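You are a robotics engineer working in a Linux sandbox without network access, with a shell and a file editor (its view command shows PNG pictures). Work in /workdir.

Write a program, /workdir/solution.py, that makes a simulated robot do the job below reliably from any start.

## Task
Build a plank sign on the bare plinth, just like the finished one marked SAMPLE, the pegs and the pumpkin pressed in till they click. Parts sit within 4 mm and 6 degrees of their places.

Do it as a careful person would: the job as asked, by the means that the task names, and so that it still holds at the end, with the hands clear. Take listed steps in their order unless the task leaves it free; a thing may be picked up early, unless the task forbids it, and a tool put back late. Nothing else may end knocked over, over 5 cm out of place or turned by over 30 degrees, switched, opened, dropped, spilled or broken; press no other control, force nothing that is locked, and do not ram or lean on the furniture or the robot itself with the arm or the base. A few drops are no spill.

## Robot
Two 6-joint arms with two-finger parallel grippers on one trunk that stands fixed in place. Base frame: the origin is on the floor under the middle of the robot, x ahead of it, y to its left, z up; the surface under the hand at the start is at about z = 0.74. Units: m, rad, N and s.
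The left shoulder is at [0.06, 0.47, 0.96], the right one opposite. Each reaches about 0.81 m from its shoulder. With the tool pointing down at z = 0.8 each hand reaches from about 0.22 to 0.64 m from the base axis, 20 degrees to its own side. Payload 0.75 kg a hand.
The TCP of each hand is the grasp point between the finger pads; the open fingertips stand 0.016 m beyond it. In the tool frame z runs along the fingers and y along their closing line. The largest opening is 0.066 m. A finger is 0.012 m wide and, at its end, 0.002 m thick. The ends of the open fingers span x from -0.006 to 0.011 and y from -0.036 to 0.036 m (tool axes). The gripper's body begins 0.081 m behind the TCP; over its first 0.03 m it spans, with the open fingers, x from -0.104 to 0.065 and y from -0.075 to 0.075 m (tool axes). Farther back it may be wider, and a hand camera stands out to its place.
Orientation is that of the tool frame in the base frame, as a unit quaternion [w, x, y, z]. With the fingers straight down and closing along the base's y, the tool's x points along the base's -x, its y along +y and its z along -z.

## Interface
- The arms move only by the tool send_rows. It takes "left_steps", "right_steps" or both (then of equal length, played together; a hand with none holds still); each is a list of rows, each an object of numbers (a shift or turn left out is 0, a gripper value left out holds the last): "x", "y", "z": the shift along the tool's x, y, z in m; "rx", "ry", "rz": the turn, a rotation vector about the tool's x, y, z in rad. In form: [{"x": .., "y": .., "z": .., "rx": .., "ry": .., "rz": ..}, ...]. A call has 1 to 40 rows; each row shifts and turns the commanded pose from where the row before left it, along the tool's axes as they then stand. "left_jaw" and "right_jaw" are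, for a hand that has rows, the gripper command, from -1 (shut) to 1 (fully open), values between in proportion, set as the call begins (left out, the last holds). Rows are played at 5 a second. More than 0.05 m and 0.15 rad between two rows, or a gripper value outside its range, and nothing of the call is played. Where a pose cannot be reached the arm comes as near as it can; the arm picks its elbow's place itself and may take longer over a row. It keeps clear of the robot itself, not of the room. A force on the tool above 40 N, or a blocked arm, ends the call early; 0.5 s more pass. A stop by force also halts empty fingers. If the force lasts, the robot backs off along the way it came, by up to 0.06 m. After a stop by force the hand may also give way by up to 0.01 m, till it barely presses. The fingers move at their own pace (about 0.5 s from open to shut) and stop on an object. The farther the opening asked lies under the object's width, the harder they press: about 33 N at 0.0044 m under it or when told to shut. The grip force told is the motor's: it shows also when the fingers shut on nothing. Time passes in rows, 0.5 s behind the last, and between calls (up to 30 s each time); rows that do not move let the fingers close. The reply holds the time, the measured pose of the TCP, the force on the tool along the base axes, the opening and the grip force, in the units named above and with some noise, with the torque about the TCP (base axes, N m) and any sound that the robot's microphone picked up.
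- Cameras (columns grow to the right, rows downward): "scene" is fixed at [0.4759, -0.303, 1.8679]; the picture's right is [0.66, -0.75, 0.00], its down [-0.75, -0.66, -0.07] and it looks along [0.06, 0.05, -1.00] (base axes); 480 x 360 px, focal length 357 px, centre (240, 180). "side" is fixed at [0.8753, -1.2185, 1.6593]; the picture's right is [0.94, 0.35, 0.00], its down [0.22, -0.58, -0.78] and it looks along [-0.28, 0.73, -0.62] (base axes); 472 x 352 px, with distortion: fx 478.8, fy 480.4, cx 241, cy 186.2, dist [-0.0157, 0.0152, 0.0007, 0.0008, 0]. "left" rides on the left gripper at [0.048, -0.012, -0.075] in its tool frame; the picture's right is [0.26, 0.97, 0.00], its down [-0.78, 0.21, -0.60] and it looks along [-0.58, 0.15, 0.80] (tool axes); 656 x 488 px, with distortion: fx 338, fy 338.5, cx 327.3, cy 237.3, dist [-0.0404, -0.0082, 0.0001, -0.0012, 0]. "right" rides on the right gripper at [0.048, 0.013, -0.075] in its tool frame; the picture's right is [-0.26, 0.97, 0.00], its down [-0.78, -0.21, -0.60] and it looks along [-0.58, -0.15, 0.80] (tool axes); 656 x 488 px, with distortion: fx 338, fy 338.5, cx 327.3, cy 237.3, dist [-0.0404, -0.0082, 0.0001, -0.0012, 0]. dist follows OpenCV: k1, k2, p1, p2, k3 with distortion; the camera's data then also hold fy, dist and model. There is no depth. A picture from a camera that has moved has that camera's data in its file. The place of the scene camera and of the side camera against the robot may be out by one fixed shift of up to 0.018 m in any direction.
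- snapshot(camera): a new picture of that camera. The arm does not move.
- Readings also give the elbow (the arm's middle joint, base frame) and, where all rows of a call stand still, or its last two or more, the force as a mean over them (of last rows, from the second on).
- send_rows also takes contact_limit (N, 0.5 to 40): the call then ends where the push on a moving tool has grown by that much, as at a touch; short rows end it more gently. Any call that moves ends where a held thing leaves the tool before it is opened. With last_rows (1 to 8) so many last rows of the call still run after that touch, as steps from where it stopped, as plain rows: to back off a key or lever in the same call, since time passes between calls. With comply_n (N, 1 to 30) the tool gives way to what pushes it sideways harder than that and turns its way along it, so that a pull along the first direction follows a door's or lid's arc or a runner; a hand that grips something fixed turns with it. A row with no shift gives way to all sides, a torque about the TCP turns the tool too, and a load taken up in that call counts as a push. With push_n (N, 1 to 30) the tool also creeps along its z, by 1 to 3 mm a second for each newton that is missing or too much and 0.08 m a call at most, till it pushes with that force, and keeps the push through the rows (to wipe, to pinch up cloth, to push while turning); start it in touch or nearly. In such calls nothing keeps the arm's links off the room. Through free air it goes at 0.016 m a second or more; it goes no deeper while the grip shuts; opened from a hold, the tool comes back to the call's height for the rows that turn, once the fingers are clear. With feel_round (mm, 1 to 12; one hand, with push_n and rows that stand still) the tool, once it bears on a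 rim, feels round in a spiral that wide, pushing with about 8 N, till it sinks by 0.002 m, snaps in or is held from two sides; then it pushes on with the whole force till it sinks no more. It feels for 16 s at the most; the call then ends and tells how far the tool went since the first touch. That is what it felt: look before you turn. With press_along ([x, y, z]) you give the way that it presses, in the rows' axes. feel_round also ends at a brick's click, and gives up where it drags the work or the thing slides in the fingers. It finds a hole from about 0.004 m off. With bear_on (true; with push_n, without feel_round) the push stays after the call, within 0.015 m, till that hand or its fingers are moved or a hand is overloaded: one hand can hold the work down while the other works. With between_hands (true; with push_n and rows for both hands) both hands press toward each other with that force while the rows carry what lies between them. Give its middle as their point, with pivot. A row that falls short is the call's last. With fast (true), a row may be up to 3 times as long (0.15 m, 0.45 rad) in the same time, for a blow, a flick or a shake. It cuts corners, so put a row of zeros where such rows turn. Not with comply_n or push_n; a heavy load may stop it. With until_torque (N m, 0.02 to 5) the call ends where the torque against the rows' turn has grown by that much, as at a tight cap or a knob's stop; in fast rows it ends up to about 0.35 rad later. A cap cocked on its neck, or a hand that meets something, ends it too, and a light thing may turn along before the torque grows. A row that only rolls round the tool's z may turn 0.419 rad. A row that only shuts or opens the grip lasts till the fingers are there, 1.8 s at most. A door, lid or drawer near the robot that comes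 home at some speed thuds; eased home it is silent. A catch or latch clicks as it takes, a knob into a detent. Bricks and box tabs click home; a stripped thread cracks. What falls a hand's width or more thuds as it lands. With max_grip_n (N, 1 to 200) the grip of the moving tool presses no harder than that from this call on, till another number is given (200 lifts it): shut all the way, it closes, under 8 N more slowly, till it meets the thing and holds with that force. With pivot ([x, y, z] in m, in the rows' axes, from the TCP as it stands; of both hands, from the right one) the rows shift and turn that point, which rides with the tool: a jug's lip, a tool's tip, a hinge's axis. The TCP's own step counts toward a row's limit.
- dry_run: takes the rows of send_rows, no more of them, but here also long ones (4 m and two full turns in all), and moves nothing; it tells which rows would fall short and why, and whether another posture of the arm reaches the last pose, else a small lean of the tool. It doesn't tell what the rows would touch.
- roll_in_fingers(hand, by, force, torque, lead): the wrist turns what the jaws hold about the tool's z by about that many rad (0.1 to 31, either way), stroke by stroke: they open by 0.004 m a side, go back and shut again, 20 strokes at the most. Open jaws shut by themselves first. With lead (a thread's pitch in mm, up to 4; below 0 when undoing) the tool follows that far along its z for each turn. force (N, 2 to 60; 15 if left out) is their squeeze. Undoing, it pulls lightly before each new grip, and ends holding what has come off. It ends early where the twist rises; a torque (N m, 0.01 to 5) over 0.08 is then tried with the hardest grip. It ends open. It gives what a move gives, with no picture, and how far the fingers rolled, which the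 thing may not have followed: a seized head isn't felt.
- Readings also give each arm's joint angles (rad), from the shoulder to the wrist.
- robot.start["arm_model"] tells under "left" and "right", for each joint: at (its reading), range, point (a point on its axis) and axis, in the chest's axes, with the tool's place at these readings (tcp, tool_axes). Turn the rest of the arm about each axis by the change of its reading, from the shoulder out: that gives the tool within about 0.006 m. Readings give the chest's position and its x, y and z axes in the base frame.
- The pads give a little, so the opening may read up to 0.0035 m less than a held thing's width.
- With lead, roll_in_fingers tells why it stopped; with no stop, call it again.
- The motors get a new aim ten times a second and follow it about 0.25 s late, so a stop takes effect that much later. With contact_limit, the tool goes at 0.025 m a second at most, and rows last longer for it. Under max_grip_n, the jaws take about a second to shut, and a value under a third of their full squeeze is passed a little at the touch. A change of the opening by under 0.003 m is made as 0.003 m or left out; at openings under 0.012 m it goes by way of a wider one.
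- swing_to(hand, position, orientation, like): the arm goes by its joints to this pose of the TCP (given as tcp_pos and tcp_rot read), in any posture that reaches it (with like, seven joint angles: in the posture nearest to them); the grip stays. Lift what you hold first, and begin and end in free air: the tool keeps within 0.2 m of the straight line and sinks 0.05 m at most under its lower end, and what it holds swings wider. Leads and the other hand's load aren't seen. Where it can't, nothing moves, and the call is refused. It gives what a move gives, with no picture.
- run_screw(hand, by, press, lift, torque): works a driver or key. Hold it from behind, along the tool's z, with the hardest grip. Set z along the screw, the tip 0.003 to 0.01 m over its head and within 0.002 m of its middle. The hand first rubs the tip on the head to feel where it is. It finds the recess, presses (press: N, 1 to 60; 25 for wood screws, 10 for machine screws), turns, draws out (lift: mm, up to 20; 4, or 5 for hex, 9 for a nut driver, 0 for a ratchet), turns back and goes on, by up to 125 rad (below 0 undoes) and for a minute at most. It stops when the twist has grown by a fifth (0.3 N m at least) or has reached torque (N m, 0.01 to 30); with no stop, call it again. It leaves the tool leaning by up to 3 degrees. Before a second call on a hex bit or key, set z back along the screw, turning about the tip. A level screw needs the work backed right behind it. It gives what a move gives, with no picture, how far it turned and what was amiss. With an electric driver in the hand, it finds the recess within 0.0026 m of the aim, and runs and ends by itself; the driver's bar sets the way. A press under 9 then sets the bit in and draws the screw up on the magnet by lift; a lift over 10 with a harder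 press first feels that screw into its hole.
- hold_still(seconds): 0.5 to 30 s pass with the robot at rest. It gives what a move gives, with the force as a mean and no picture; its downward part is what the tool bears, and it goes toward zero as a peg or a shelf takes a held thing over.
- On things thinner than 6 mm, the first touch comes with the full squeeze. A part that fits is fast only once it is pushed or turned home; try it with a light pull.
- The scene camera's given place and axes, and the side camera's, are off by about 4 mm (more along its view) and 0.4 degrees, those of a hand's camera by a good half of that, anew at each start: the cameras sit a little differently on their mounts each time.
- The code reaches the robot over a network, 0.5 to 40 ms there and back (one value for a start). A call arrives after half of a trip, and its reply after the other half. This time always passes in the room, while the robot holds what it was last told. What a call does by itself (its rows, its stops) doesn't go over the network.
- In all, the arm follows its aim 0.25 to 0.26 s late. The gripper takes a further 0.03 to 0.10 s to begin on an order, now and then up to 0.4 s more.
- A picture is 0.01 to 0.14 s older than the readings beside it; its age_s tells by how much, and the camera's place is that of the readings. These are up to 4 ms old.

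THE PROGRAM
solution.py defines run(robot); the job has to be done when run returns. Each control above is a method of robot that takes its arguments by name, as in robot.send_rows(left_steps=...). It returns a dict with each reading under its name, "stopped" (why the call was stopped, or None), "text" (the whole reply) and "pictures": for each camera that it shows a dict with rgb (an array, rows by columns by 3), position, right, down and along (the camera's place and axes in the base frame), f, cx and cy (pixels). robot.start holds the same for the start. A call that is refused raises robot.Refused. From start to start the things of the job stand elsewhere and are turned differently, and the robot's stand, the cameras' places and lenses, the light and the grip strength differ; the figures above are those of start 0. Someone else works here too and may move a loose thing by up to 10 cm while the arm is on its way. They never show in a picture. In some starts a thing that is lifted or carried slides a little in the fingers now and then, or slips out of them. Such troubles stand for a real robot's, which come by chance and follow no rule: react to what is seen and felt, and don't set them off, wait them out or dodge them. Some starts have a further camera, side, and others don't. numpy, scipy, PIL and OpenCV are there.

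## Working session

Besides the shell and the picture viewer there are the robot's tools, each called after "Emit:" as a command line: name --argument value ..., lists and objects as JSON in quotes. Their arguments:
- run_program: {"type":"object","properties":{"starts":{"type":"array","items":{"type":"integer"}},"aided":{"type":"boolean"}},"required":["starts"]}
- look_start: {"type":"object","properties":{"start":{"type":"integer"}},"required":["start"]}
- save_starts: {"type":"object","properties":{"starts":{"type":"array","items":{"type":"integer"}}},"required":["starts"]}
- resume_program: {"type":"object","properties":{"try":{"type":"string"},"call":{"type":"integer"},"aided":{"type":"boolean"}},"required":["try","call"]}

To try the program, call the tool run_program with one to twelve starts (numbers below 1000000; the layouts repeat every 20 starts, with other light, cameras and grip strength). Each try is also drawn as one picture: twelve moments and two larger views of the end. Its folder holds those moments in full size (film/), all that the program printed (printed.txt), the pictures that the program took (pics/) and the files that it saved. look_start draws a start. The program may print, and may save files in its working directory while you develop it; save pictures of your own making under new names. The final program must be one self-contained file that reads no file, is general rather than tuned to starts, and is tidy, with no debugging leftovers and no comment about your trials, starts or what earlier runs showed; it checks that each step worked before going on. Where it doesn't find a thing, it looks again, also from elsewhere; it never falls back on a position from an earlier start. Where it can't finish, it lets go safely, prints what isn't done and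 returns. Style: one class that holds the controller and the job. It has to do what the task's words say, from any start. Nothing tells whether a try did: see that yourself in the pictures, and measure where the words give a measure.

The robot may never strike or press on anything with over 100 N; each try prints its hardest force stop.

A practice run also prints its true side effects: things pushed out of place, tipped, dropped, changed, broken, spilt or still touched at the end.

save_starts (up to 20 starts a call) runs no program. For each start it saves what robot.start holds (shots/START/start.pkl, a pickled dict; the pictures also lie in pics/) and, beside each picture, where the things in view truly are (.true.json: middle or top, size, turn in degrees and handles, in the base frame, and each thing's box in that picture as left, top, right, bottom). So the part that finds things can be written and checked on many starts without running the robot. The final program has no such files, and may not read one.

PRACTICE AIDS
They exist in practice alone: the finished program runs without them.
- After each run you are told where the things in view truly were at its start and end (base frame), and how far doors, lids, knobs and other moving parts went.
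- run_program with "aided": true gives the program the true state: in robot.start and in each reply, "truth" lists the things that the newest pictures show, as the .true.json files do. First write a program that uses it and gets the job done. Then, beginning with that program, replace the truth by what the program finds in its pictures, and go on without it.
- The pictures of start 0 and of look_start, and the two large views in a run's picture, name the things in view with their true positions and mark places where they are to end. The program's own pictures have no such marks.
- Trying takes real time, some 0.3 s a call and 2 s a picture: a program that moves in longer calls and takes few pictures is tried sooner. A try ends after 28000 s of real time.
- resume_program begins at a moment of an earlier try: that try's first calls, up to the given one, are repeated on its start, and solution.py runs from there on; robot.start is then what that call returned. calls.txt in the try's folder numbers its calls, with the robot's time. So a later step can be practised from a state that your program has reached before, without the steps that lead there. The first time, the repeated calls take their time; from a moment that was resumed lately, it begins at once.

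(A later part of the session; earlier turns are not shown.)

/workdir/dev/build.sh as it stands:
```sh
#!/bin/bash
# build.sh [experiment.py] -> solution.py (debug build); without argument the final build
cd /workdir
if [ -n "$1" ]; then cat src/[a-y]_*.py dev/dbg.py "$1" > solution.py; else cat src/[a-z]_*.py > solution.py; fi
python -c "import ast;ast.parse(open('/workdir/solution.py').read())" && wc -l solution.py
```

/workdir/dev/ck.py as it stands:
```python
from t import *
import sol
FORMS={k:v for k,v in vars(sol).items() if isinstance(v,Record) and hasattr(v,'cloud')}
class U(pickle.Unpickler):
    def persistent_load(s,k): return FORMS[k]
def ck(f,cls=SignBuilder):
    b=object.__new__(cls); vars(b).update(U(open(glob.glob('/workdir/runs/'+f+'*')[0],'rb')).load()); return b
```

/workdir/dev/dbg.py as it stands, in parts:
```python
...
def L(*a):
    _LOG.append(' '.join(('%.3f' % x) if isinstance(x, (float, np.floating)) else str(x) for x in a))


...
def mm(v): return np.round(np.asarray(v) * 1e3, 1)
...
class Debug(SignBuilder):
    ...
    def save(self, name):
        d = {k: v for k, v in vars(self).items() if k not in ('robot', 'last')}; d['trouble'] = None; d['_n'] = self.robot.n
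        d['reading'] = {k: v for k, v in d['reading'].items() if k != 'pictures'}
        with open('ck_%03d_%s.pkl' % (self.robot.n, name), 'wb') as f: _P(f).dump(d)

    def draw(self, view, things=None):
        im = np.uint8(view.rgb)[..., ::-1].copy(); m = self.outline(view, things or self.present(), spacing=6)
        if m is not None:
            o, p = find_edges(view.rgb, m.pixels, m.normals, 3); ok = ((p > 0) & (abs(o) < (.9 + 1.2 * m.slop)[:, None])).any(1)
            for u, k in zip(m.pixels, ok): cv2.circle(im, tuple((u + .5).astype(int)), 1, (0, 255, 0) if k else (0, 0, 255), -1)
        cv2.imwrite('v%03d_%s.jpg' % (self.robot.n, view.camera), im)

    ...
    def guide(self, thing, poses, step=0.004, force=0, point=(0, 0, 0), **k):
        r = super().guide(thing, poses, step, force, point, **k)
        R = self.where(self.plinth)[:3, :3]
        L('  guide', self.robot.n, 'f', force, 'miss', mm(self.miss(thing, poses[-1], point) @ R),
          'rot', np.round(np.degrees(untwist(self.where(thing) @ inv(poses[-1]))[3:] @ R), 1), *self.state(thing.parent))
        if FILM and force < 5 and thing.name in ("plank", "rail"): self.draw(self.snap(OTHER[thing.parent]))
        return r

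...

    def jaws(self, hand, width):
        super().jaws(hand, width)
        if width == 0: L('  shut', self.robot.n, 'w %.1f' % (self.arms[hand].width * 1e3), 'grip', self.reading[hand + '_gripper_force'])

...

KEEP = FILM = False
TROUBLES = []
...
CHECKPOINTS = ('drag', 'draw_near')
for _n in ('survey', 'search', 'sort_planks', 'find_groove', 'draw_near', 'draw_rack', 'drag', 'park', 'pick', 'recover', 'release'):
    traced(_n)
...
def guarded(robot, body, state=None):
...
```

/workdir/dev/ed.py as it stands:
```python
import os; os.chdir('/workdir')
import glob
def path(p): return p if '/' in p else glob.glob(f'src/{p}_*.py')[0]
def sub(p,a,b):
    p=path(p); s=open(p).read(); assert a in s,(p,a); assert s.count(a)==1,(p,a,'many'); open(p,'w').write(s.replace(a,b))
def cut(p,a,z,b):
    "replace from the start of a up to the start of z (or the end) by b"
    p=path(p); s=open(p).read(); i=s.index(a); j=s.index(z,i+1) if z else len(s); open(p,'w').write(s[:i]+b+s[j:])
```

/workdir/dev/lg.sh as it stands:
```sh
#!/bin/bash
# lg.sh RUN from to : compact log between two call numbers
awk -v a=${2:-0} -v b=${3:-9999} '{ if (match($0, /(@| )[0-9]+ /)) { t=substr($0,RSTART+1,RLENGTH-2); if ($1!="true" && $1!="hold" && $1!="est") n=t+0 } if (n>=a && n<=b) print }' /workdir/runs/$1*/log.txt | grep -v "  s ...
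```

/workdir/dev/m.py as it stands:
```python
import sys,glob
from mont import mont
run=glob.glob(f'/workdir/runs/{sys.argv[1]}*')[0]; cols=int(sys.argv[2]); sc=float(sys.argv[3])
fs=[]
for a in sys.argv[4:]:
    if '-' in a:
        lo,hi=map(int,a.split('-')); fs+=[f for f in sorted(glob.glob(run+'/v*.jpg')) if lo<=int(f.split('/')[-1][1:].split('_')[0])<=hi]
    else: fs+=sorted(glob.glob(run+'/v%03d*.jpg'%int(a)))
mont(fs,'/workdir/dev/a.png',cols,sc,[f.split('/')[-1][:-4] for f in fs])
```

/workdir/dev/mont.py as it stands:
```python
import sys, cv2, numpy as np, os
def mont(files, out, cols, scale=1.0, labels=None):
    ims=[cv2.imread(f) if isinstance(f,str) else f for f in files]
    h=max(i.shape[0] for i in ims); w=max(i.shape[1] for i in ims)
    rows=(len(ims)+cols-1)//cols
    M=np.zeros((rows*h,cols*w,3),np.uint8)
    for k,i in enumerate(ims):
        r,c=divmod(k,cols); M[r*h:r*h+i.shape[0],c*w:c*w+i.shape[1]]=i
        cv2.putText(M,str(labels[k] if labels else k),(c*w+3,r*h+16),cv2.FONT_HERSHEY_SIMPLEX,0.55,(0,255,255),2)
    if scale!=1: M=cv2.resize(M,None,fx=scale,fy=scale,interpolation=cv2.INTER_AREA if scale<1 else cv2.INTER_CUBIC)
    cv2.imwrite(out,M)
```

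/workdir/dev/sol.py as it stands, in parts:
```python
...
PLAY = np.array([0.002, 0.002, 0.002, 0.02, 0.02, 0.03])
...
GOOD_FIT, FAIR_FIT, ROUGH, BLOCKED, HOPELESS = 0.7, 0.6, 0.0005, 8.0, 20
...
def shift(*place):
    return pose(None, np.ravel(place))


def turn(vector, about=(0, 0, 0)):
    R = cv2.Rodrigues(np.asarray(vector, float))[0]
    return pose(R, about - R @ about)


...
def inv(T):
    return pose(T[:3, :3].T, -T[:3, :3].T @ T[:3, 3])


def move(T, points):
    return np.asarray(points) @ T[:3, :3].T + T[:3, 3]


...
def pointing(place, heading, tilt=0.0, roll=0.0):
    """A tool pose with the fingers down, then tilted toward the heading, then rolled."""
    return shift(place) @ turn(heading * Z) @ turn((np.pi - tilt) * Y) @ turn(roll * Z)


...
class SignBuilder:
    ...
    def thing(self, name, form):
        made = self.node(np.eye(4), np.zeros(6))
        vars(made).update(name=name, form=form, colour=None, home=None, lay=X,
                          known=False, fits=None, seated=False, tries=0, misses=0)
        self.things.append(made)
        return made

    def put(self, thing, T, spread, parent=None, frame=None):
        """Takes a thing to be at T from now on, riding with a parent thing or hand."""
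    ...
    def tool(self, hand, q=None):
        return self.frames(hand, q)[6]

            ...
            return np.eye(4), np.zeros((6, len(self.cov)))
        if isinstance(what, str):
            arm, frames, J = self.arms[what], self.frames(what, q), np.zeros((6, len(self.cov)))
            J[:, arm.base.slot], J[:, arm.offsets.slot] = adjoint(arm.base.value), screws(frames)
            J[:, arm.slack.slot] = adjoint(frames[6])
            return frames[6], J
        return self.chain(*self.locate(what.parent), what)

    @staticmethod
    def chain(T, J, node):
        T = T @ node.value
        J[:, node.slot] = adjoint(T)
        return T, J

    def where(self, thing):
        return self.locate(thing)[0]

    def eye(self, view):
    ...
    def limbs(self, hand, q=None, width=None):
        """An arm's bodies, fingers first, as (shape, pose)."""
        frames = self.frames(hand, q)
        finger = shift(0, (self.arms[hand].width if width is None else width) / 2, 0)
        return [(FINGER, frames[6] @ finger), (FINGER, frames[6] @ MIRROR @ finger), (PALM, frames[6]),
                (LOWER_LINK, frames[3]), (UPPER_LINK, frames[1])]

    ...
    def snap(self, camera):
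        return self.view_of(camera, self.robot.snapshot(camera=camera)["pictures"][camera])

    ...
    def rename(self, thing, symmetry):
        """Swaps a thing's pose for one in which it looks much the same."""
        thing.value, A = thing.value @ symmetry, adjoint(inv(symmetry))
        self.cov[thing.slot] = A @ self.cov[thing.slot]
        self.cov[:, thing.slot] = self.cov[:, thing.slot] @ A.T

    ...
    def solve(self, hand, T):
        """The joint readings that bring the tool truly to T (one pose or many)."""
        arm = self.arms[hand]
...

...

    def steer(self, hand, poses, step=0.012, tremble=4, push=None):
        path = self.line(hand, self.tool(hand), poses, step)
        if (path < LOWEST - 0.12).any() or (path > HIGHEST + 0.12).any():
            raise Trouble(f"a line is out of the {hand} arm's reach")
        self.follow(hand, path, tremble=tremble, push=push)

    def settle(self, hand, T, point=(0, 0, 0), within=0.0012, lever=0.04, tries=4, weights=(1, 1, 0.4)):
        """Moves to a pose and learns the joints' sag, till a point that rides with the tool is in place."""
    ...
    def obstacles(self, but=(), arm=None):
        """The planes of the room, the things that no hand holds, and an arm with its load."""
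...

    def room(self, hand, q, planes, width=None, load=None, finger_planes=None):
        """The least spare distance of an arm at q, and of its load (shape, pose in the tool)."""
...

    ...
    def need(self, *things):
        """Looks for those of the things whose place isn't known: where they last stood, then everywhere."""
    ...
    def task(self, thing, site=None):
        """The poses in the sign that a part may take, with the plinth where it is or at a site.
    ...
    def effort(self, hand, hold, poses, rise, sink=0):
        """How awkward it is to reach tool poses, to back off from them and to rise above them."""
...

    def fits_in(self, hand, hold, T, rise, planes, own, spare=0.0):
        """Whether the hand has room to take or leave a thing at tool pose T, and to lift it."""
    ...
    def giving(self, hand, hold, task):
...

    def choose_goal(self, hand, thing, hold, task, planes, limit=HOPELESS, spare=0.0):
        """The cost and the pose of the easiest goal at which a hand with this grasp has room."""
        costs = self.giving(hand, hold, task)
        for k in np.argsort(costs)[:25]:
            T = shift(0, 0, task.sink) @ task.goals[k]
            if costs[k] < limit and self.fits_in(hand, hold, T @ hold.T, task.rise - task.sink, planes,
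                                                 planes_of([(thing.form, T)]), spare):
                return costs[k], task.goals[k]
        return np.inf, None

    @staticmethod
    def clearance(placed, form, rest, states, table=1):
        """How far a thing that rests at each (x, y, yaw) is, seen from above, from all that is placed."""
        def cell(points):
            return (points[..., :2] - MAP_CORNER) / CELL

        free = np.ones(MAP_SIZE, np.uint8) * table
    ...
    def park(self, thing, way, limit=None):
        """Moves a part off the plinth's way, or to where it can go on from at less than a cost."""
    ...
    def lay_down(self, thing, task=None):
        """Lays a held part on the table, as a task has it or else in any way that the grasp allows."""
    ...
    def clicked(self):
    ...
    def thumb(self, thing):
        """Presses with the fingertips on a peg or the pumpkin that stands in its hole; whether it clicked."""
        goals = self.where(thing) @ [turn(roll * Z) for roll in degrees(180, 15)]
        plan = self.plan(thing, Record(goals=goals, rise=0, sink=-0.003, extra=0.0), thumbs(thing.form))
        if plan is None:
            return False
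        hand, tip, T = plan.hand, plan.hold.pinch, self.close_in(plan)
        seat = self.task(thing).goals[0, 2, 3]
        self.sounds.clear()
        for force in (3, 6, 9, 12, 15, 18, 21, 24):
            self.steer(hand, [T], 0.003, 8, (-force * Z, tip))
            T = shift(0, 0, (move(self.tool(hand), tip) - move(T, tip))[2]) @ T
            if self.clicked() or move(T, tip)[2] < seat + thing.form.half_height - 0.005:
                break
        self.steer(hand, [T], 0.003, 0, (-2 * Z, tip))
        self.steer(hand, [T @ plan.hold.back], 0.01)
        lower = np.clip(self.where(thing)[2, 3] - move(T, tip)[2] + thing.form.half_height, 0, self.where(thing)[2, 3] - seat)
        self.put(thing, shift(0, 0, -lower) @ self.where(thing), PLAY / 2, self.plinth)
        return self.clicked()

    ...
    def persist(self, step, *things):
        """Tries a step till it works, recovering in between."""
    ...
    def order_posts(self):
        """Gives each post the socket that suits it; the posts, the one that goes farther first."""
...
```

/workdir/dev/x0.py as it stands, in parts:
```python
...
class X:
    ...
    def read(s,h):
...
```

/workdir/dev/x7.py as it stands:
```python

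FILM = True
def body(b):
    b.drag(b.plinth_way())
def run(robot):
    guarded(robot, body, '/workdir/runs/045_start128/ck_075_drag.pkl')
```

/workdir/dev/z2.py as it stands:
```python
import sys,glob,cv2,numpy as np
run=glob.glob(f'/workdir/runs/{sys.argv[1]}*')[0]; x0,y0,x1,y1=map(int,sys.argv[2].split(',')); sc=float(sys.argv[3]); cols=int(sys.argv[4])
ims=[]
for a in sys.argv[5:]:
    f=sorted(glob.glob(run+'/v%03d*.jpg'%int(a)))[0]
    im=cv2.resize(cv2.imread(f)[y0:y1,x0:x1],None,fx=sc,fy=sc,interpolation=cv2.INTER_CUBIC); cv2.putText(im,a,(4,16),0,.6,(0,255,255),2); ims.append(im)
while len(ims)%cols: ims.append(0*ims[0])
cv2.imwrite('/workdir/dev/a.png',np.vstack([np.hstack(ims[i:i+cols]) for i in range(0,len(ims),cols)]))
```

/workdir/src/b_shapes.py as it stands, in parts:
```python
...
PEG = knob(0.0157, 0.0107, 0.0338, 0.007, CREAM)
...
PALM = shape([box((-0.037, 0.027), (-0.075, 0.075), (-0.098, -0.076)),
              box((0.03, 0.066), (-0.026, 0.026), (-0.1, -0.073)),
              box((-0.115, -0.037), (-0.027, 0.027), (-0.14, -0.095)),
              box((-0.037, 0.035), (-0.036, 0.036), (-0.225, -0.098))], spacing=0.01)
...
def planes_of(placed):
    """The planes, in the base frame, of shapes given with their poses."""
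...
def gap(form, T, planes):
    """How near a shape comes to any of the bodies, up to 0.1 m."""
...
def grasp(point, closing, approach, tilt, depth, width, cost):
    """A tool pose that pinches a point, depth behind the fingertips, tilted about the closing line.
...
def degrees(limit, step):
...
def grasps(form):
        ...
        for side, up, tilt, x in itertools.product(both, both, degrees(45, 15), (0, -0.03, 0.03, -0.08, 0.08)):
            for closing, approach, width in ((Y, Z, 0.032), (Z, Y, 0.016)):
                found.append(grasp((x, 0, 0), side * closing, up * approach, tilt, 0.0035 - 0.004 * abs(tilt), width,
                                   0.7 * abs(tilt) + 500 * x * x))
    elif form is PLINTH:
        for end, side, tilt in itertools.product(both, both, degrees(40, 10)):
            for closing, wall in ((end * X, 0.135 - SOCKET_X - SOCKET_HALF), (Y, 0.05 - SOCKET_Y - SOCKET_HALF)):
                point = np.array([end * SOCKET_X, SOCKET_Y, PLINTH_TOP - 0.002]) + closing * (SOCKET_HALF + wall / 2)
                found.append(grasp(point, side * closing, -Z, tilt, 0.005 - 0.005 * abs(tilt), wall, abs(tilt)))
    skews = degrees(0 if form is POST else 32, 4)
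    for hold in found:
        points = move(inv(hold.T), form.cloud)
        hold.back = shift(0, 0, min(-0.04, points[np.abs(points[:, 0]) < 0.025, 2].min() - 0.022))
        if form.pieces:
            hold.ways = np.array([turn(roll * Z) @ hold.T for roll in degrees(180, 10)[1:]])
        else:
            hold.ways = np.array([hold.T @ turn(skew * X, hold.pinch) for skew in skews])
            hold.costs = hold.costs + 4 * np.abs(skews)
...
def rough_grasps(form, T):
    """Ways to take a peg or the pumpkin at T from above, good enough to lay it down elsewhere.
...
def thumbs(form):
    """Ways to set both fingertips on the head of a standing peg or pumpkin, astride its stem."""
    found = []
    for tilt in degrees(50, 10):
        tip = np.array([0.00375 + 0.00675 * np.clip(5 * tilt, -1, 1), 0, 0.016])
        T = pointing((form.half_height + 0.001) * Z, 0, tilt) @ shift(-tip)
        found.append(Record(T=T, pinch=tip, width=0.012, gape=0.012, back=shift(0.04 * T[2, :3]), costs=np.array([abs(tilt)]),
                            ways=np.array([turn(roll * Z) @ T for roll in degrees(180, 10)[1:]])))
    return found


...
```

Emit:
resume_program --try "045_start128" --call 75 --aided true

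```text
start 128: the program ran to its end; ended at 266 s after 12 calls; force stops 0; side effects: none; picture: runs/047_start128/film.png
truly, at the start (base frame, m): bare sign plinth middle [0.581, -0.012, 0.753], turned -67.0 degrees; grooved post middle [0.535, -0.305, 0.856], turned 180.0 degrees; grooved post middle [0.535, -0.395, 0.856], turned -90.0 degrees; green plank middle [0.477, 0.277, 0.764], turned -96.0 degrees; orange plank middle [0.581, 0.267, 0.764], turned -96.0 degrees; white plank middle [0.374, 0.287, 0.764], turned -96.0 degrees; red plank middle [0.529, 0.272, 0.764], turned -96.0 degrees; yellow plank middle [0.425, 0.282, 0.764], turned -96.0 degrees; sign cap rail middle [0.31, -0.058, 0.748], turned 72.0 degrees; cream pumpkin peg middle [0.717, -0.224, 0.754], turned 39.0 degrees; cream pumpkin peg middle [0.514, -0.508, 0.754], turned -39.0 degrees; orange wooden pumpkin middle [0.321, -0.212, 0.762], turned 179.0 degrees; plank rack middle [0.477, 0.277, 0.746], turned -96.0 degrees; post and peg rack middle [0.485, -0.35, 0.758], turned -90.0 degrees
truly, at the end (base frame, m): bare sign plinth middle [0.582, -0.014, 0.753], turned -67.0 degrees; grooved post middle [0.535, -0.305, 0.856], turned 180.0 degrees; grooved post middle [0.535, -0.395, 0.856], turned -90.0 degrees; green plank middle [0.477, 0.277, 0.764], turned -96.0 degrees; orange plank middle [0.581, 0.267, 0.764], turned -96.0 degrees; white plank middle [0.374, 0.287, 0.764], turned -96.0 degrees; red plank middle [0.529, 0.272, 0.764], turned -96.0 degrees; yellow plank middle [0.425, 0.282, 0.764], turned -96.0 degrees; sign cap rail middle [0.456, 0.473, 0.748], turned 0.0 degrees; cream pumpkin peg middle [0.717, -0.224, 0.754], turned 39.0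 degrees; cream pumpkin peg middle [0.514, -0.508, 0.754], turned -39.0 degrees; orange wooden pumpkin middle [0.321, -0.212, 0.762], turned 179.0 degrees; plank rack middle [0.477, 0.277, 0.746], turned -96.0 degrees; post and peg rack middle [0.485, -0.35, 0.758], turned -90.0 degrees; finished sample sign middle [0.82, 0.186, 0.867], turned -78.0 degrees
<run_path>.Trouble: the right arm was stopped: stopped in row 7 (right hand): the held thing left the tool; the commanded pose is now the measured one
[]
calls 87 sim 266 real 45 cpu 7
```

```bash
cd /workdir; cat runs/047_start128/log.txt | cut -c1-200; cd dev; cat > c8.py <<'E'
from ck import *
b=ck('047_start128/ck_087_end'); print(move(inv(b.where(b.plinth))@b.tool('right'),[(0.0105,0.013,0.016),(-0.003,0.013,0.016)])*1e3)
E
python c8.py; python z2.py 047_start128 180,80,480,280 3 1 86; ls ../runs/047_start128
```

```text
> drag @75 t=0
  hold right cost 0.0 at [122.2  22.   24. ] z [ 0.    0.64 -0.77] y [-1.  0.  0.] skew 9
  see 77 right d 0.7mm 0.1deg ok: 3 bad: []
  settle 80 tries 1 left 1.6
  settle 83 tries 3 left 2.5
  shut 85 w 26.0 grip 31.800
   STOP 87 stopped in row 7 (right hand): the held thing left the tool; the commanded pose is now the measured one
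! drag Trouble('the right arm was stopped: stopped in row 7 (right hand): the held thing left the tool; the commanded pose is now the measured one')
f > drag > steer > follow > send ['  File "solution.py", line 1176, in send', '    raise Trouble(f"the {hand} arm was stopped: {reply[\'stopped\']}")', '<run_path>.Trouble: the right arm was stopped: 
[[88.827 14.048 20.375]
 [84.949 23.657 29.029]]
calls.txt
ck_075_drag.pkl
ck_087_end.pkl
film
film.png
log.txt
pics
printed.txt
solution.py
v077_right.jpg
v086_right.jpg
```

View /workdir/dev/a.png

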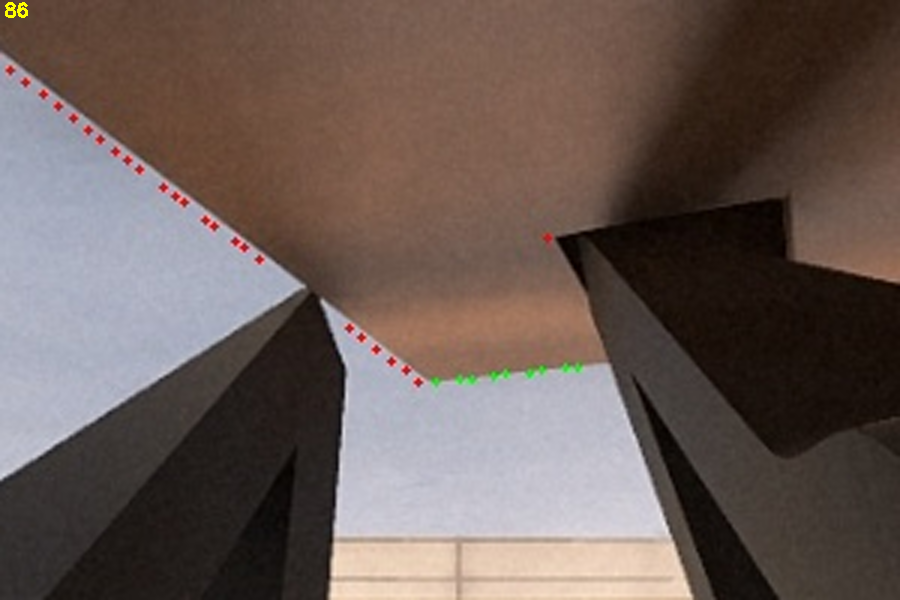

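```bash
cd /workdir/dev; cat > e_.py <<'E'
from ed import *
sub('b','''                found.append(grasp(point, side * closing, -Z, tilt, 0.005 - 0.005 * abs(tilt), wall, abs(tilt)))
''','''                point -= turn(tilt * side * closing)[:3, 2] * (0.007, 0.007, 0)
                found.append(grasp(point, side * closing, -Z, tilt, 0.005 - 0.005 * abs(tilt), wall, 1.5 * abs(tilt)))
''')
E
python e_.py; cd ..; dev/build.sh dev/x7.py
```

```text
2575 solution.py
```

Emit:
resume_program --try "045_start128" --call 75 --aided true

```text
start 128: the program ran to its end; ended at 275 s after 16 calls; force stops 0; side effects: none; picture: runs/048_start128/film.png
truly, at the start (base frame, m): bare sign plinth middle [0.581, -0.012, 0.753], turned -67.0 degrees; grooved post middle [0.535, -0.305, 0.856], turned 180.0 degrees; grooved post middle [0.535, -0.395, 0.856], turned -90.0 degrees; green plank middle [0.477, 0.277, 0.764], turned -96.0 degrees; orange plank middle [0.581, 0.267, 0.764], turned -96.0 degrees; white plank middle [0.374, 0.287, 0.764], turned -96.0 degrees; red plank middle [0.529, 0.272, 0.764], turned -96.0 degrees; yellow plank middle [0.425, 0.282, 0.764], turned -96.0 degrees; sign cap rail middle [0.31, -0.058, 0.748], turned 72.0 degrees; cream pumpkin peg middle [0.717, -0.224, 0.754], turned 39.0 degrees; cream pumpkin peg middle [0.514, -0.508, 0.754], turned -39.0 degrees; orange wooden pumpkin middle [0.321, -0.212, 0.762], turned 179.0 degrees; plank rack middle [0.477, 0.277, 0.746], turned -96.0 degrees; post and peg rack middle [0.485, -0.35, 0.758], turned -90.0 degrees
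truly, at the end (base frame, m): bare sign plinth middle [0.405, 0.021, 0.753], turned 0.0 degrees; grooved post middle [0.535, -0.305, 0.856], turned 180.0 degrees; grooved post middle [0.535, -0.395, 0.856], turned -90.0 degrees; green plank middle [0.477, 0.277, 0.764], turned -96.0 degrees; orange plank middle [0.581, 0.267, 0.764], turned -96.0 degrees; white plank middle [0.374, 0.287, 0.764], turned -96.0 degrees; red plank middle [0.529, 0.272, 0.764], turned -96.0 degrees; yellow plank middle [0.425, 0.282, 0.764], turned -96.0 degrees; sign cap rail middle [0.456, 0.473, 0.748], turned 0.0 degrees; cream pumpkin peg middle [0.717, -0.224, 0.754], turned 39.0 degrees; cream pumpkin peg middle [0.514, -0.508, 0.754], turned -39.0 degrees; orange wooden pumpkin middle [0.321, -0.212, 0.762], turned 179.0 degrees; post and peg rack middle [0.485, -0.35, 0.758], turned -90.0 degrees; plank rack middle [0.477, 0.277, 0.746], turned -96.0 degrees
[]
calls 91 sim 274 real 57 cpu 6
```

```bash
cd /workdir; cat runs/048_start128/log.txt | cut -c1-160; cat > dev/x7.py <<'E'

FILM = True
def body(b):
    peg = max(b.pegs, key=lambda p: b.where(p)[0, 3])
    def step(peg):
        b.need(peg)
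        if peg.parent is None: b.park(peg, [b.where(b.plinth)], BLOCKED)
        else: b.lay_down(peg)
    b.persist(step, peg)
def run(robot):
    guarded(robot, body, '/workdir/runs/045_start136/ck_072_mount_pumpkin.pkl')
E
dev/build.sh dev/x7.py
```

```text
> drag @75 t=0
  hold left cost 0.0 at [-122.2   23.2   24. ] z [ 0.    0.17 -0.98] y [1. 0. 0.] skew 0
  see 78 left d 0.9mm 0.2deg ok: 4 bad: []
  settle 81 tries 1 left 0.9
  settle 82 tries 1 left 1.6
  shut 84 w 25.2 grip 32.300
  see 91 left d 0.5mm 0.2deg ok: 4 bad: []
2580 solution.py
```

Emit:
resume_program --try "045_start136" --call 72 --aided true

```text
start 136: the program ran to its end; ended at 212 s after 0 calls; force stops 0; side effects: none; picture: runs/049_start136/film.png
truly, at the start (base frame, m): bare sign plinth middle [0.369, 0.279, 0.753], turned 84.0 degrees; grooved post middle [0.527, -0.227, 0.856], turned 172.0 degrees; grooved post middle [0.515, -0.316, 0.856], turned -98.0 degrees; green plank middle [0.625, 0.364, 0.764], turned -100.0 degrees; orange plank middle [0.727, 0.345, 0.764], turned -100.0 degrees; white plank middle [0.522, 0.383, 0.764], turned -100.0 degrees; red plank middle [0.676, 0.354, 0.764], turned -100.0 degrees; yellow plank middle [0.573, 0.373, 0.764], turned -100.0 degrees; sign cap rail middle [0.526, 0.045, 0.748], turned 172.0 degrees; cream pumpkin peg middle [0.249, -0.212, 0.754], turned -140.0 degrees; cream pumpkin peg middle [0.704, -0.137, 0.754], turned 6.0 degrees; orange wooden pumpkin middle [0.595, -0.058, 0.762], turned -174.0 degrees; post and peg rack middle [0.472, -0.265, 0.758], turned -98.0 degrees; plank rack middle [0.625, 0.364, 0.746], turned -100.0 degrees
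truly, at the end (base frame, m): bare sign plinth middle [0.313, 0.055, 0.753], turned 92.0 degrees; grooved post middle [0.527, -0.227, 0.856], turned 172.0 degrees; grooved post middle [0.515, -0.316, 0.856], turned -98.0 degrees; green plank middle [0.591, 0.372, 0.764], turned -101.0 degrees; orange plank middle [0.694, 0.352, 0.764], turned -101.0 degrees; white plank middle [0.487, 0.392, 0.764], turned -101.0 degrees; red plank middle [0.642, 0.362, 0.764], turned -101.0 degrees; yellow plank middle [0.54, 0.381, 0.764], turned -101.0 degrees; sign cap rail middle [0.526, 0.045, 0.748], turned 172.0 degrees; cream pumpkin peg middle [0.249, -0.212, 0.754], turned -140.0 degrees; cream pumpkin peg middle [0.704, -0.137, 0.754], turned 6.0 degrees; orange wooden pumpkin middle [0.595, -0.058, 0.762], turned -174.0 degrees; post and peg rack middle [0.472, -0.265, 0.758], turned -98.0 degrees; plank rack middle [0.59, 0.372, 0.746], turned -101.0 degrees; finished sample sign middle [0.848, 0.276, 0.867], turned -83.0 degrees
<run_path>.Blocked: the peg can't be moved to a better place
["72:the peg can't be moved to a better place"]
calls 72 sim 0 real 1 cpu 2
```

```bash
cd /workdir/dev; python t.py; cat > c7.py <<'E'
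from ck import *
for name in ('ck_072','ck_427'):
    b=ck('045_start136/'+name); peg=max([p for p in b.pegs if not p.seated],key=lambda p:b.where(p)[0,3])
    print(b.where(peg)[:3,3], b.where(peg)[:3,2], np.linalg.norm((b.where(peg)-b.arms['right'].shoulder)[:2,3]), b.arms['right'].offsets.value)
    b.rename(peg, turn(np.arctan2(*b.where(peg)[2, 1::-1]) * Z))
    holds=rough_grasps(PEG,b.where(peg)); S=b.where(peg); planes=b.obstacles(but=[peg])
    rows=[]
    for h in holds:
        T=S@h.T; e=b.effort('right',h,T,0.055)
        if np.isfinite(e):
            q=b.solve('right',T); rows.append((float(e+h.costs[0]),round(np.degrees(np.arccos(-T[2,2]))),h.width,abs(h.T[2,1]),b.room('right',q,planes,h.gape),q))
    for r in sorted(rows,key=lambda r:r[0])[:8]: print('  %.1f tilt %d w %.3f along %.2f room %.4f'%r[:5],r[5])
E
python c7.py
```

```text
[ 0.701 -0.121  0.757] [-0.286  0.948  0.141] 0.7302823187194799 [-0.015 -0.004  0.004  0.051 -0.035 -0.054]
  6.0 tilt 54 w 0.022 along 0.99 room -0.0225 [ 0.555  1.19   0.803 -0.693  0.302  0.788]
  6.0 tilt 50 w 0.022 along 0.99 room -0.0244 [ 0.552  1.221  0.698 -0.453  0.422  0.547]
  6.2 tilt 50 w 0.022 along 0.96 room -0.0234 [ 0.507  1.207  0.726  0.01   0.372 -0.028]
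  6.6 tilt 54 w 0.022 along 0.96 room -0.0217 [ 0.506  1.178  0.827  0.065  0.231 -0.082]
  6.7 tilt 54 w 0.022 along 0.91 room -0.0213 [ 0.457  1.198  0.784  0.674  0.343 -0.804]
[ 0.7   -0.122  0.756] [-0.272  0.953  0.137] 0.7289227218876065 [-0.024 -0.005  0.004  0.052 -0.035 -0.054]
  6.0 tilt 50 w 0.022 along 0.99 room 0.0152 [ 0.548  1.222  0.696 -0.425  0.417  0.512]
  6.0 tilt 54 w 0.022 along 0.99 room 0.0133 [ 0.551  1.191  0.801 -0.657  0.294  0.745]
  6.3 tilt 50 w 0.022 along 0.96 room 0.0119 [ 0.503  1.211  0.718  0.044  0.376 -0.069]
  6.6 tilt 54 w 0.022 along 0.96 room 0.0105 [ 0.502  1.181  0.821  0.124  0.236 -0.149]
  6.7 tilt 54 w 0.022 along 0.90 room 0.0173 [ 0.453  1.204  0.772  0.688  0.356 -0.825]
```

```bash
cd /workdir; python - <<'E'
s=open('dev/dbg.py').read()
s=s.replace("""        r = super().guide(thing, poses, step, force, point, **k)
""","""        if SOFT and thing.form.pieces and force in (8, 12, 15): return
        r = super().guide(thing, poses, step, force, point, **k)
""").replace("KEEP = FILM = False","KEEP = FILM = SOFT = False")
s=s.replace("""    def jaws(self, hand, width):""","""    def steer(self, hand, poses, step=0.012, tremble=4, push=None):
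        super().steer(hand, poses, step, tremble, push)
        if push and not self.arms[hand].held:
            L('  push', self.robot.n, 'f', -push[0][2], 'miss', mm(move(self.tool(hand), push[1]) - move(poses[-1], push[1])), 'z %.1f' % (1e3 * move(self.tool(hand), push[1])[2]))
            if FILM: self.draw(self.snap(hand))

    def jaws(self, hand, width):""")
s=s.replace("'recover', 'release'):","'recover', 'release', 'thumb'):")
open('dev/dbg.py','w').write(s)
E
cat > dev/x7.py <<'E'

FILM = SOFT = True
def body(b):
    b.persist(b.mount, b.pumpkin)
    peg = max(b.pegs, key=lambda p: b.where(p)[0, 3])
    def step(peg):
        b.need(peg)
        if peg.parent is None: b.park(peg, [b.where(b.plinth)], BLOCKED)
        else: b.lay_down(peg)
    b.save('peg')
    b.persist(step, peg)
def run(robot):
    guarded(robot, body, '/workdir/runs/045_start136/ck_072_mount_pumpkin.pkl')
E
dev/build.sh dev/x7.py
```

```text
2589 solution.py
```

Emit:
resume_program --try "045_start136" --call 72 --aided true

```text
start 136: the program ran to its end; ended at 431 s after 86 calls; force stops 0; side effects: none; picture: runs/050_start136/film.png
truly, at the start (base frame, m): bare sign plinth middle [0.369, 0.279, 0.753], turned 84.0 degrees; grooved post middle [0.527, -0.227, 0.856], turned 172.0 degrees; grooved post middle [0.515, -0.316, 0.856], turned -98.0 degrees; green plank middle [0.625, 0.364, 0.764], turned -100.0 degrees; orange plank middle [0.727, 0.345, 0.764], turned -100.0 degrees; white plank middle [0.522, 0.383, 0.764], turned -100.0 degrees; red plank middle [0.676, 0.354, 0.764], turned -100.0 degrees; yellow plank middle [0.573, 0.373, 0.764], turned -100.0 degrees; sign cap rail middle [0.526, 0.045, 0.748], turned 172.0 degrees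; cream pumpkin peg middle [0.249, -0.212, 0.754], turned -140.0 degrees; cream pumpkin peg middle [0.704, -0.137, 0.754], turned 6.0 degrees; orange wooden pumpkin middle [0.595, -0.058, 0.762], turned -174.0 degrees; post and peg rack middle [0.472, -0.265, 0.758], turned -98.0 degrees; plank rack middle [0.625, 0.364, 0.746], turned -100.0 degrees
truly, at the end (base frame, m): bare sign plinth middle [0.312, 0.053, 0.753], turned 92.0 degrees; grooved post middle [0.527, -0.227, 0.856], turned 172.0 degrees; grooved post middle [0.515, -0.316, 0.856], turned -98.0 degrees; green plank middle [0.591, 0.372, 0.764], turned -101.0 degrees; orange plank middle [0.694, 0.352, 0.764], turned -101.0 degrees; white plank middle [0.487, 0.392, 0.764], turned -101.0 degrees; red plank middle [0.642, 0.362, 0.764], turned -101.0 degrees; yellow plank middle [0.54, 0.381, 0.764], turned -101.0 degrees; sign cap rail middle [0.526, 0.045, 0.748], turned 172.0 degrees; cream pumpkin peg middle [0.249, -0.212, 0.754], turned -140.0 degrees; cream pumpkin peg middle [0.704, -0.137, 0.754], turned 6.0 degrees; orange wooden pumpkin middle [0.335, 0.139, 0.777], turned -25.0 degrees; plank rack middle [0.59, 0.372, 0.746], turned -101.0 degrees; post and peg rack middle [0.472, -0.265, 0.758], turned -98.0 degrees
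<run_path>.Blocked: the peg can't be moved to a better place
['105:the fingers have no room with the pumpkin as it is held', "111:the pumpkin can't be set in the way it is held", "135:the pumpkin doesn't click", "158:the peg can't be moved to a better place"]
calls 158 sim 431 real 314 cpu 23
```

```bash
cd /workdir; dev/lg.sh 050_start136 72 160 | cut -c1-170; cd dev;  python m.py 050_start136 3 0.6 137-158
```

```text
> mount pumpkin @72 t=0
> park pumpkin @72 t=0
> pick @72 t=0
 hold right cost 5.4 at [0 0 0] z [-0.69 -0.44 0.57] y [0.05 -0.82 -0.57] skew 0
 settle 77 tries 1 left 1.3
 settle 78 tries 1 left 0.8
 shut 79 w 41.7 grip 27.600
 guide 83 f 0 miss [1.5 -1 0.3] rot [-0.2 -0.4 -0.1] w 41.6
 settle 84 tries 1 left 1.0
 guide 85 f 1 miss [1.1 -3.5 1 ] rot [-0.2 -0.3 0 ] w 41.6
> release pumpkin @85 t=242
> pick @87 t=245
 hold right cost 1.4 at [0 0 1.3] z [-0.64 0 -0.77] y [0 1 0] skew 10
 settle 94 tries 1 left 2.5
 settle 95 tries 1 left 1.7
 shut 96 w 42.3 grip 27.900
 guide 101 f 0 miss [0.1 -0.9 2 ] rot [-0.2 -0.2 0.1] w 42.3
 watch 105 in hand [-1.9 0.2 0.8] mm [-2.3 -7.3 -0 ] deg scatter [0.7]
!! 105 the fingers have no room with the pumpkin as it is held @ mount>mount>seat_knob
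> recover left @105 t=304
> recover right @105 t=304
> mount pumpkin @105 t=304
 guide 107 f 0 miss [-0.7 -0 0.1] rot [0.1 -0.1 -0.3] w 42.3
 settle 108 tries 1 left 1.2
 guide 109 f 1 miss [-0.2 -0.5 0.3] rot [-0.1 0.1 -0.2] w 42.3
> release pumpkin @109 t=318
!! 111 the pumpkin can't be set in the way it is held @ mount>mount
> recover left @111 t=321
> recover right @111 t=321
> mount pumpkin @111 t=321
> pick @111 t=321
 hold right cost 2.2 at [0 0 1.5] z [0.77 0 -0.64] y [0 1 0] skew 0
 settle 117 tries 1 left 1.4
 settle 118 tries 1 left 1.8
 shut 119 w 42.5 grip 27.900
 guide 123 f 0 miss [0.2 -0.5 0.9] rot [0.1 -0.1 0.3] w 42.5
 watch 127 in hand [0.6 -0.1 0.4] mm [-0.1 -0.7 0.3] deg scatter [0.2]
 settle 128 tries 1 left 1.0
 guide 129 f 0 miss [0.7 -1.1 2.5] rot [0 -0.1 -0.4] w 42.5
 guide 130 f 3 miss [-1.4 0.3 -2.1] rot [0 0.2 0.2] w 42.5
 guide 132 f 4 miss [-1.3 0.2 -4.6] rot [0.2 0 -0.3] w 42.5
 guide 133 f 3 miss [-0.9 0.1 0.1] rot [-0 -0.1 -0 ] w 42.5
> release pumpkin plinth @133 t=379
!! 135 the pumpkin doesn't click @ mount>mount>seat_knob
> recover left @135 t=382
> recover right @135 t=382
> mount pumpkin @135 t=382
> thumb pumpkin @135 t=382
 settle 142 tries 1 left 1.2
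 settle 145 tries 3 left 1.9
 push 146 f 3.000 miss [0.4 -1.1 0.9] z 802.1
 push 148 f 6.000 miss [0.1 -0.8 -0.2] z 802.1
 push 150 f 9.000 miss [0.2 -0.8 -0.6] z 801.8
 push 152 f 12.000 miss [-0 -0.7 -0.4] z 801.7
 HEARD 154 snap
 push 154 f 15.000 miss [-0.1 -1 -1.4] z 800.6
 push 156 f 2.000 miss [-0.1 -0.8 0.3] z 801.0
 est pumpkin True [-0.2 0.1 2.2] mm [-0 -0 0] deg
 true orange wooden pumpkin [85 -26 37] -117 0
> park peg @158 t=431
! park Blocked("the peg can't be moved to a better place")
!! 158 the peg can't be moved to a better place @ step>park
> recover left @158 t=431
> recover right @158 t=431
persist > attempt > step > f > park [' File "solution.py", line 2004, in park', ' raise Blocked(f"the {thing.name} can\'t be moved to a better place")', "<run_path>.Block
```

View /workdir/dev/a.png

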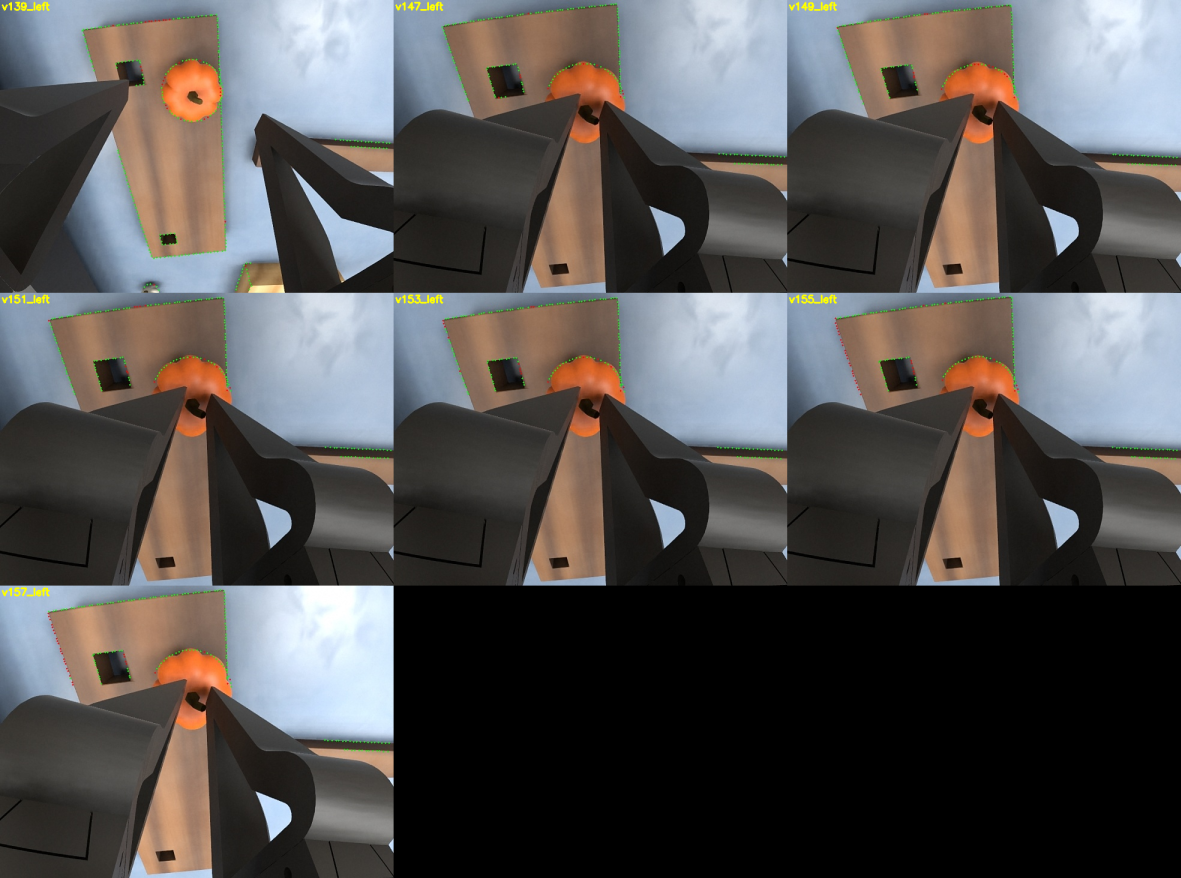

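```bash
cd /workdir/dev; ls ../runs/050_start136/ck*; cat > c7.py <<'E'
from ck import *
b=ck('050_start136/ck_105'); t=b.pumpkin; hand=t.parent; task=b.task(t)
hold = Record(**{**vars(b.arms[hand].hold), "T": inv(t.value)}); planes=b.obstacles(but=[t])
costs=b.giving(hand,hold,task); print(np.sort(costs)[:10], hold.T[:3,3], hold.T[:3,2])
for k in np.argsort(costs)[:6]:
    T=task.goals[k]@hold.T; q=b.solve(hand,T); print('%.1f'%costs[k],q,[round(1e3*float(gap(*l,planes))) for l in b.limbs(hand,q,hold.gape)], [round(1e3*float(gap(*l,planes))) for l in b.limbs(hand,b.solve(hand,T@hold.back),hold.gape)],[round(1e3*float(gap(*l,planes))) for l in b.limbs(hand,b.solve(hand,shift(0,0,task.rise)@T),hold.gape)])
b=ck('050_start136/ck_158_peg'); peg=max([p for p in b.pegs if not p.seated],key=lambda p:b.where(p)[0,3])
b.rename(peg, turn(np.arctan2(*b.where(peg)[2, 1::-1]) * Z))
holds=rough_grasps(PEG,b.where(peg)); S=b.where(peg); planes=b.obstacles(but=[peg])
rows=[]
for h in holds:
    T=S@h.T; e=b.effort('right',h,T,0.055)
    if np.isfinite(e):
        q=b.solve('right',T); rows.append((float(e+h.costs[0]),round(np.degrees(np.arccos(-T[2,2]))),h.width,abs(h.T[2,1]),b.room('right',q,planes,h.gape),q,[round(1e3*float(gap(*l,planes))) for l in b.limbs('right',q,h.gape)]))
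for r in sorted(rows,key=lambda r:r[0])[:8]: print('  %.1f tilt %d w %.3f along %.2f room %.4f'%r[:5],r[5],r[6])
E
python c7.py
```

```text
../runs/050_start136/ck_072_mount_pumpkin.pkl
../runs/050_start136/ck_105_mount_pumpkin.pkl
../runs/050_start136/ck_111_mount_pumpkin.pkl
../runs/050_start136/ck_135_mount_pumpkin.pkl
../runs/050_start136/ck_158_end.pkl
../runs/050_start136/ck_158_peg.pkl
[0.703 0.725 0.837 0.876 1.675   inf   inf   inf   inf   inf] [ 0.007 -0.     0.   ] [-0.737  0.029 -0.675]
0.7 [1.038 0.995 1.132 0.95  0.511 1.796] [6, 3, -5, 85, 47] [34, 31, 24, 99, 34] [57, 55, 47, 100, 38]
0.7 [ 1.319  1.06   0.997 -1.025  0.713 -1.708] [5, 3, -27, 22, 54] [34, 11, -37, 51, 40] [57, 37, -10, 73, 44]
0.8 [ 1.258  0.976  1.174 -1.059  0.429 -1.857] [5, 3, -1, 37, 45] [34, 17, -20, 52, 32] [57, 39, 3, 73, 36]
0.9 [0.982 1.097 0.918 0.889 0.804 1.685] [5, 3, -5, 96, 58] [34, 31, 24, 100, 44] [57, 55, 47, 100, 48]
1.7 [1.108 0.946 1.237 0.788 0.252 2.16 ] [6, 3, -5, 70, 42] [34, 31, 24, 74, 29] [57, 55, 47, 94, 33]
inf [0.946 1.322 0.454 0.788 1.174 1.693] [5, 3, 15, 79, 83] [34, 31, 39, 100, 65] [57, 55, 47, 100, 71]
  6.0 tilt 54 w 0.022 along 0.99 room -0.0222 [ 0.555  1.19   0.801 -0.692  0.303  0.788] [20, 20, -10, -10, 68]
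  6.0 tilt 50 w 0.022 along 0.99 room -0.0243 [ 0.552  1.222  0.696 -0.453  0.423  0.548] [19, 19, -8, -12, 72]
  6.2 tilt 50 w 0.022 along 0.96 room -0.0235 [ 0.506  1.208  0.724  0.007  0.373 -0.024] [19, 19, -7, -11, 70]
  6.6 tilt 54 w 0.022 along 0.96 room -0.0221 [ 0.506  1.178  0.826  0.059  0.232 -0.076] [20, 20, -12, -10, 67]
  6.7 tilt 54 w 0.022 along 0.91 room -0.0215 [ 0.457  1.199  0.782  0.669  0.343 -0.798] [20, 20, -10, -9, 69]
```

```bash
cd /workdir/dev; cat > e_.py <<'E'
from ed import *
cut('h','    def choose_goal','    @staticmethod\n    def clearance','''    def choose_goal(self, hand, thing, hold, task, planes, limit=HOPELESS, spare=0.0):
        """The cost and the pose of the easiest goal at which a hand with this grasp has room.

        A round part may turn in the fingers, so the palm should have room to spare.
        """
        costs, best = self.giving(hand, hold, task), (np.inf, None)
        for k in np.argsort(costs)[:25]:
            T, cost = shift(0, 0, task.sink) @ task.goals[k], costs[k]
            if cost < limit and thing.form.pieces:
                cost += 2 * np.exp(-max(0, gap(PALM, T @ hold.T, planes)) / 0.012)
            if cost < limit and self.fits_in(hand, hold, T @ hold.T, task.rise - task.sink, planes,
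                                             planes_of([(thing.form, T)]), spare):
                best, limit = (cost, task.goals[k]), cost - 0.1
        return best

''')
sub('i','''        lower = np.clip(self.where(thing)[2, 3] - move(T, tip)[2] + thing.form.half_height, 0, self.where(thing)[2, 3] - seat)
        self.put(thing, shift(0, 0, -lower) @ self.where(thing), PLAY / 2, self.plinth)
''','''        height = seat if self.clicked() else max(seat, move(T, tip)[2] - thing.form.half_height - 0.002)
        self.put(thing, shift(0, 0, height - self.where(thing)[2, 3]) @ self.where(thing), PLAY / 2, self.plinth)
''')
sub('b','pointing((form.half_height + 0.001) * Z, 0, tilt)','pointing((form.half_height + 0.003) * Z, 0, tilt)')
sub('i','move(T, tip)[2] < seat + thing.form.half_height - 0.005','move(T, tip)[2] < seat + thing.form.half_height - 0.004')
E
python e_.py; cd ..; cat > dev/x7.py <<'E'

FILM = True
def body(b):
    for post in b.order_posts(): b.persist(b.mount, post)
    peg = max(b.pegs, key=lambda p: b.where(p)[0, 3])
    def step(peg):
        b.need(peg)
        if peg.parent is None: b.park(peg, [b.where(b.plinth)], BLOCKED)
        else: b.lay_down(peg)
    b.save('peg')
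    b.persist(step, peg)
def run(robot):
    guarded(robot, body, '/workdir/runs/050_start136/ck_158_peg.pkl')
E
dev/build.sh dev/x7.py
```

```text
2594 solution.py
```

Emit:
resume_program --try "050_start136" --call 158 --aided true

```text
start 136: the program ran to its end; ended at 618 s after 82 calls; force stops 0; side effects: none; picture: runs/051_start136/film.png
truly, at the start (base frame, m): bare sign plinth middle [0.369, 0.279, 0.753], turned 84.0 degrees; grooved post middle [0.527, -0.227, 0.856], turned 172.0 degrees; grooved post middle [0.515, -0.316, 0.856], turned -98.0 degrees; green plank middle [0.625, 0.364, 0.764], turned -100.0 degrees; orange plank middle [0.727, 0.345, 0.764], turned -100.0 degrees; white plank middle [0.522, 0.383, 0.764], turned -100.0 degrees; red plank middle [0.676, 0.354, 0.764], turned -100.0 degrees; yellow plank middle [0.573, 0.373, 0.764], turned -100.0 degrees; sign cap rail middle [0.526, 0.045, 0.748], turned 172.0 degrees; cream pumpkin peg middle [0.249, -0.212, 0.754], turned -140.0 degrees; cream pumpkin peg middle [0.704, -0.137, 0.754], turned 6.0 degrees; orange wooden pumpkin middle [0.595, -0.058, 0.762], turned -174.0 degrees; post and peg rack middle [0.472, -0.265, 0.758], turned -98.0 degrees; plank rack middle [0.625, 0.364, 0.746], turned -100.0 degrees
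truly, at the end (base frame, m): bare sign plinth middle [0.312, 0.053, 0.753], turned 92.0 degrees; grooved post middle [0.286, 0.152, 0.846], turned -88.0 degrees; grooved post middle [0.295, -0.048, 0.846], turned 92.0 degrees; green plank middle [0.591, 0.372, 0.764], turned -101.0 degrees; orange plank middle [0.694, 0.352, 0.764], turned -101.0 degrees; white plank middle [0.487, 0.392, 0.764], turned -101.0 degrees; red plank middle [0.642, 0.362, 0.764], turned -101.0 degrees; yellow plank middle [0.54, 0.381, 0.764], turned -101.0 degrees; sign cap rail middle [0.526, 0.045, 0.748], turned 172.0 degrees; cream pumpkin peg middle [0.249, -0.212, 0.754], turned -140.0 degrees; cream pumpkin peg middle [0.566, -0.496, 0.754], turned -126.0 degrees; orange wooden pumpkin middle [0.335, 0.139, 0.777], turned -25.0 degrees; post and peg rack middle [0.472, -0.265, 0.758], turned -98.0 degrees; plank rack middle [0.59, 0.372, 0.746], turned -101.0 degrees
['220:the grasp missed the peg', '223:the peg has shifted']
calls 240 sim 618 real 268 cpu 17
```

```bash
cd /workdir; dev/lg.sh 051_start136 205 240 | cut -c1-170; cd dev;  python m.py 051_start136 3 0.6 210-240
```

```text
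 guide 206 f 2 miss [1 -0.5 1.9] rot [-0.1 -0.1 -0 ] w 25.4
 guide 207 f 0 miss [1.2 -0.3 1.9] rot [-0.1 -0.2 -0 ] w 25.4
> release post plinth @207 t=555
 est post True [-0.2 -0.1 0.6] mm [-0.2 -0.1 -0.2] deg
 true grooved post [-100 20 106] 0 0
> park peg @210 t=559
> pick @210 t=559
 hold right cost 7.8 at [9.8 8.3 1.8] z [-0.64 0.76 -0.05] y [-0.14 -0.06 0.99] skew 0
 settle 216 tries 1 left 1.0
 settle 217 tries 1 left 0.7
 shut 218 w 0.0 grip 21.800
! pick Trouble('the grasp missed the peg')
! park Trouble('the grasp missed the peg')
!! 220 the grasp missed the peg @ step>park>pick>grab>take_hold>take_hold
> recover left @220 t=579
> recover right @220 t=579
> park peg @220 t=579
> pick @220 t=579
 hold right cost 7.7 at [9.8 8.3 1.8] z [-0.64 0.76 -0.05] y [-0.14 -0.06 0.99] skew 0
! pick Trouble('the peg has shifted')
! park Trouble('the peg has shifted')
!! 223 the peg has shifted @ step>park>pick>grab>take_hold>take_hold>close_in
> recover left @223 t=583
> recover right @223 t=583
> park peg @223 t=583
> pick @223 t=583
 hold right cost 6.5 at [0 0 0] z [-0.72 0.61 0.32] y [-0.24 -0.65 0.72] skew 0
 settle 228 tries 1 left 1.5
 settle 231 tries 3 left 5.0
 shut 232 w 27.7 grip 28.300
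 guide 236 f 0 miss [-0.1 -1.1 -2 ] rot [0.1 0.3 0.1] w 27.7
 settle 237 tries 1 left 2.0
 guide 238 f 1 miss [-0.2 -0.1 -0.3] rot [0.2 -0.3 -0.1] w 27.7
> release peg @238 t=615
```

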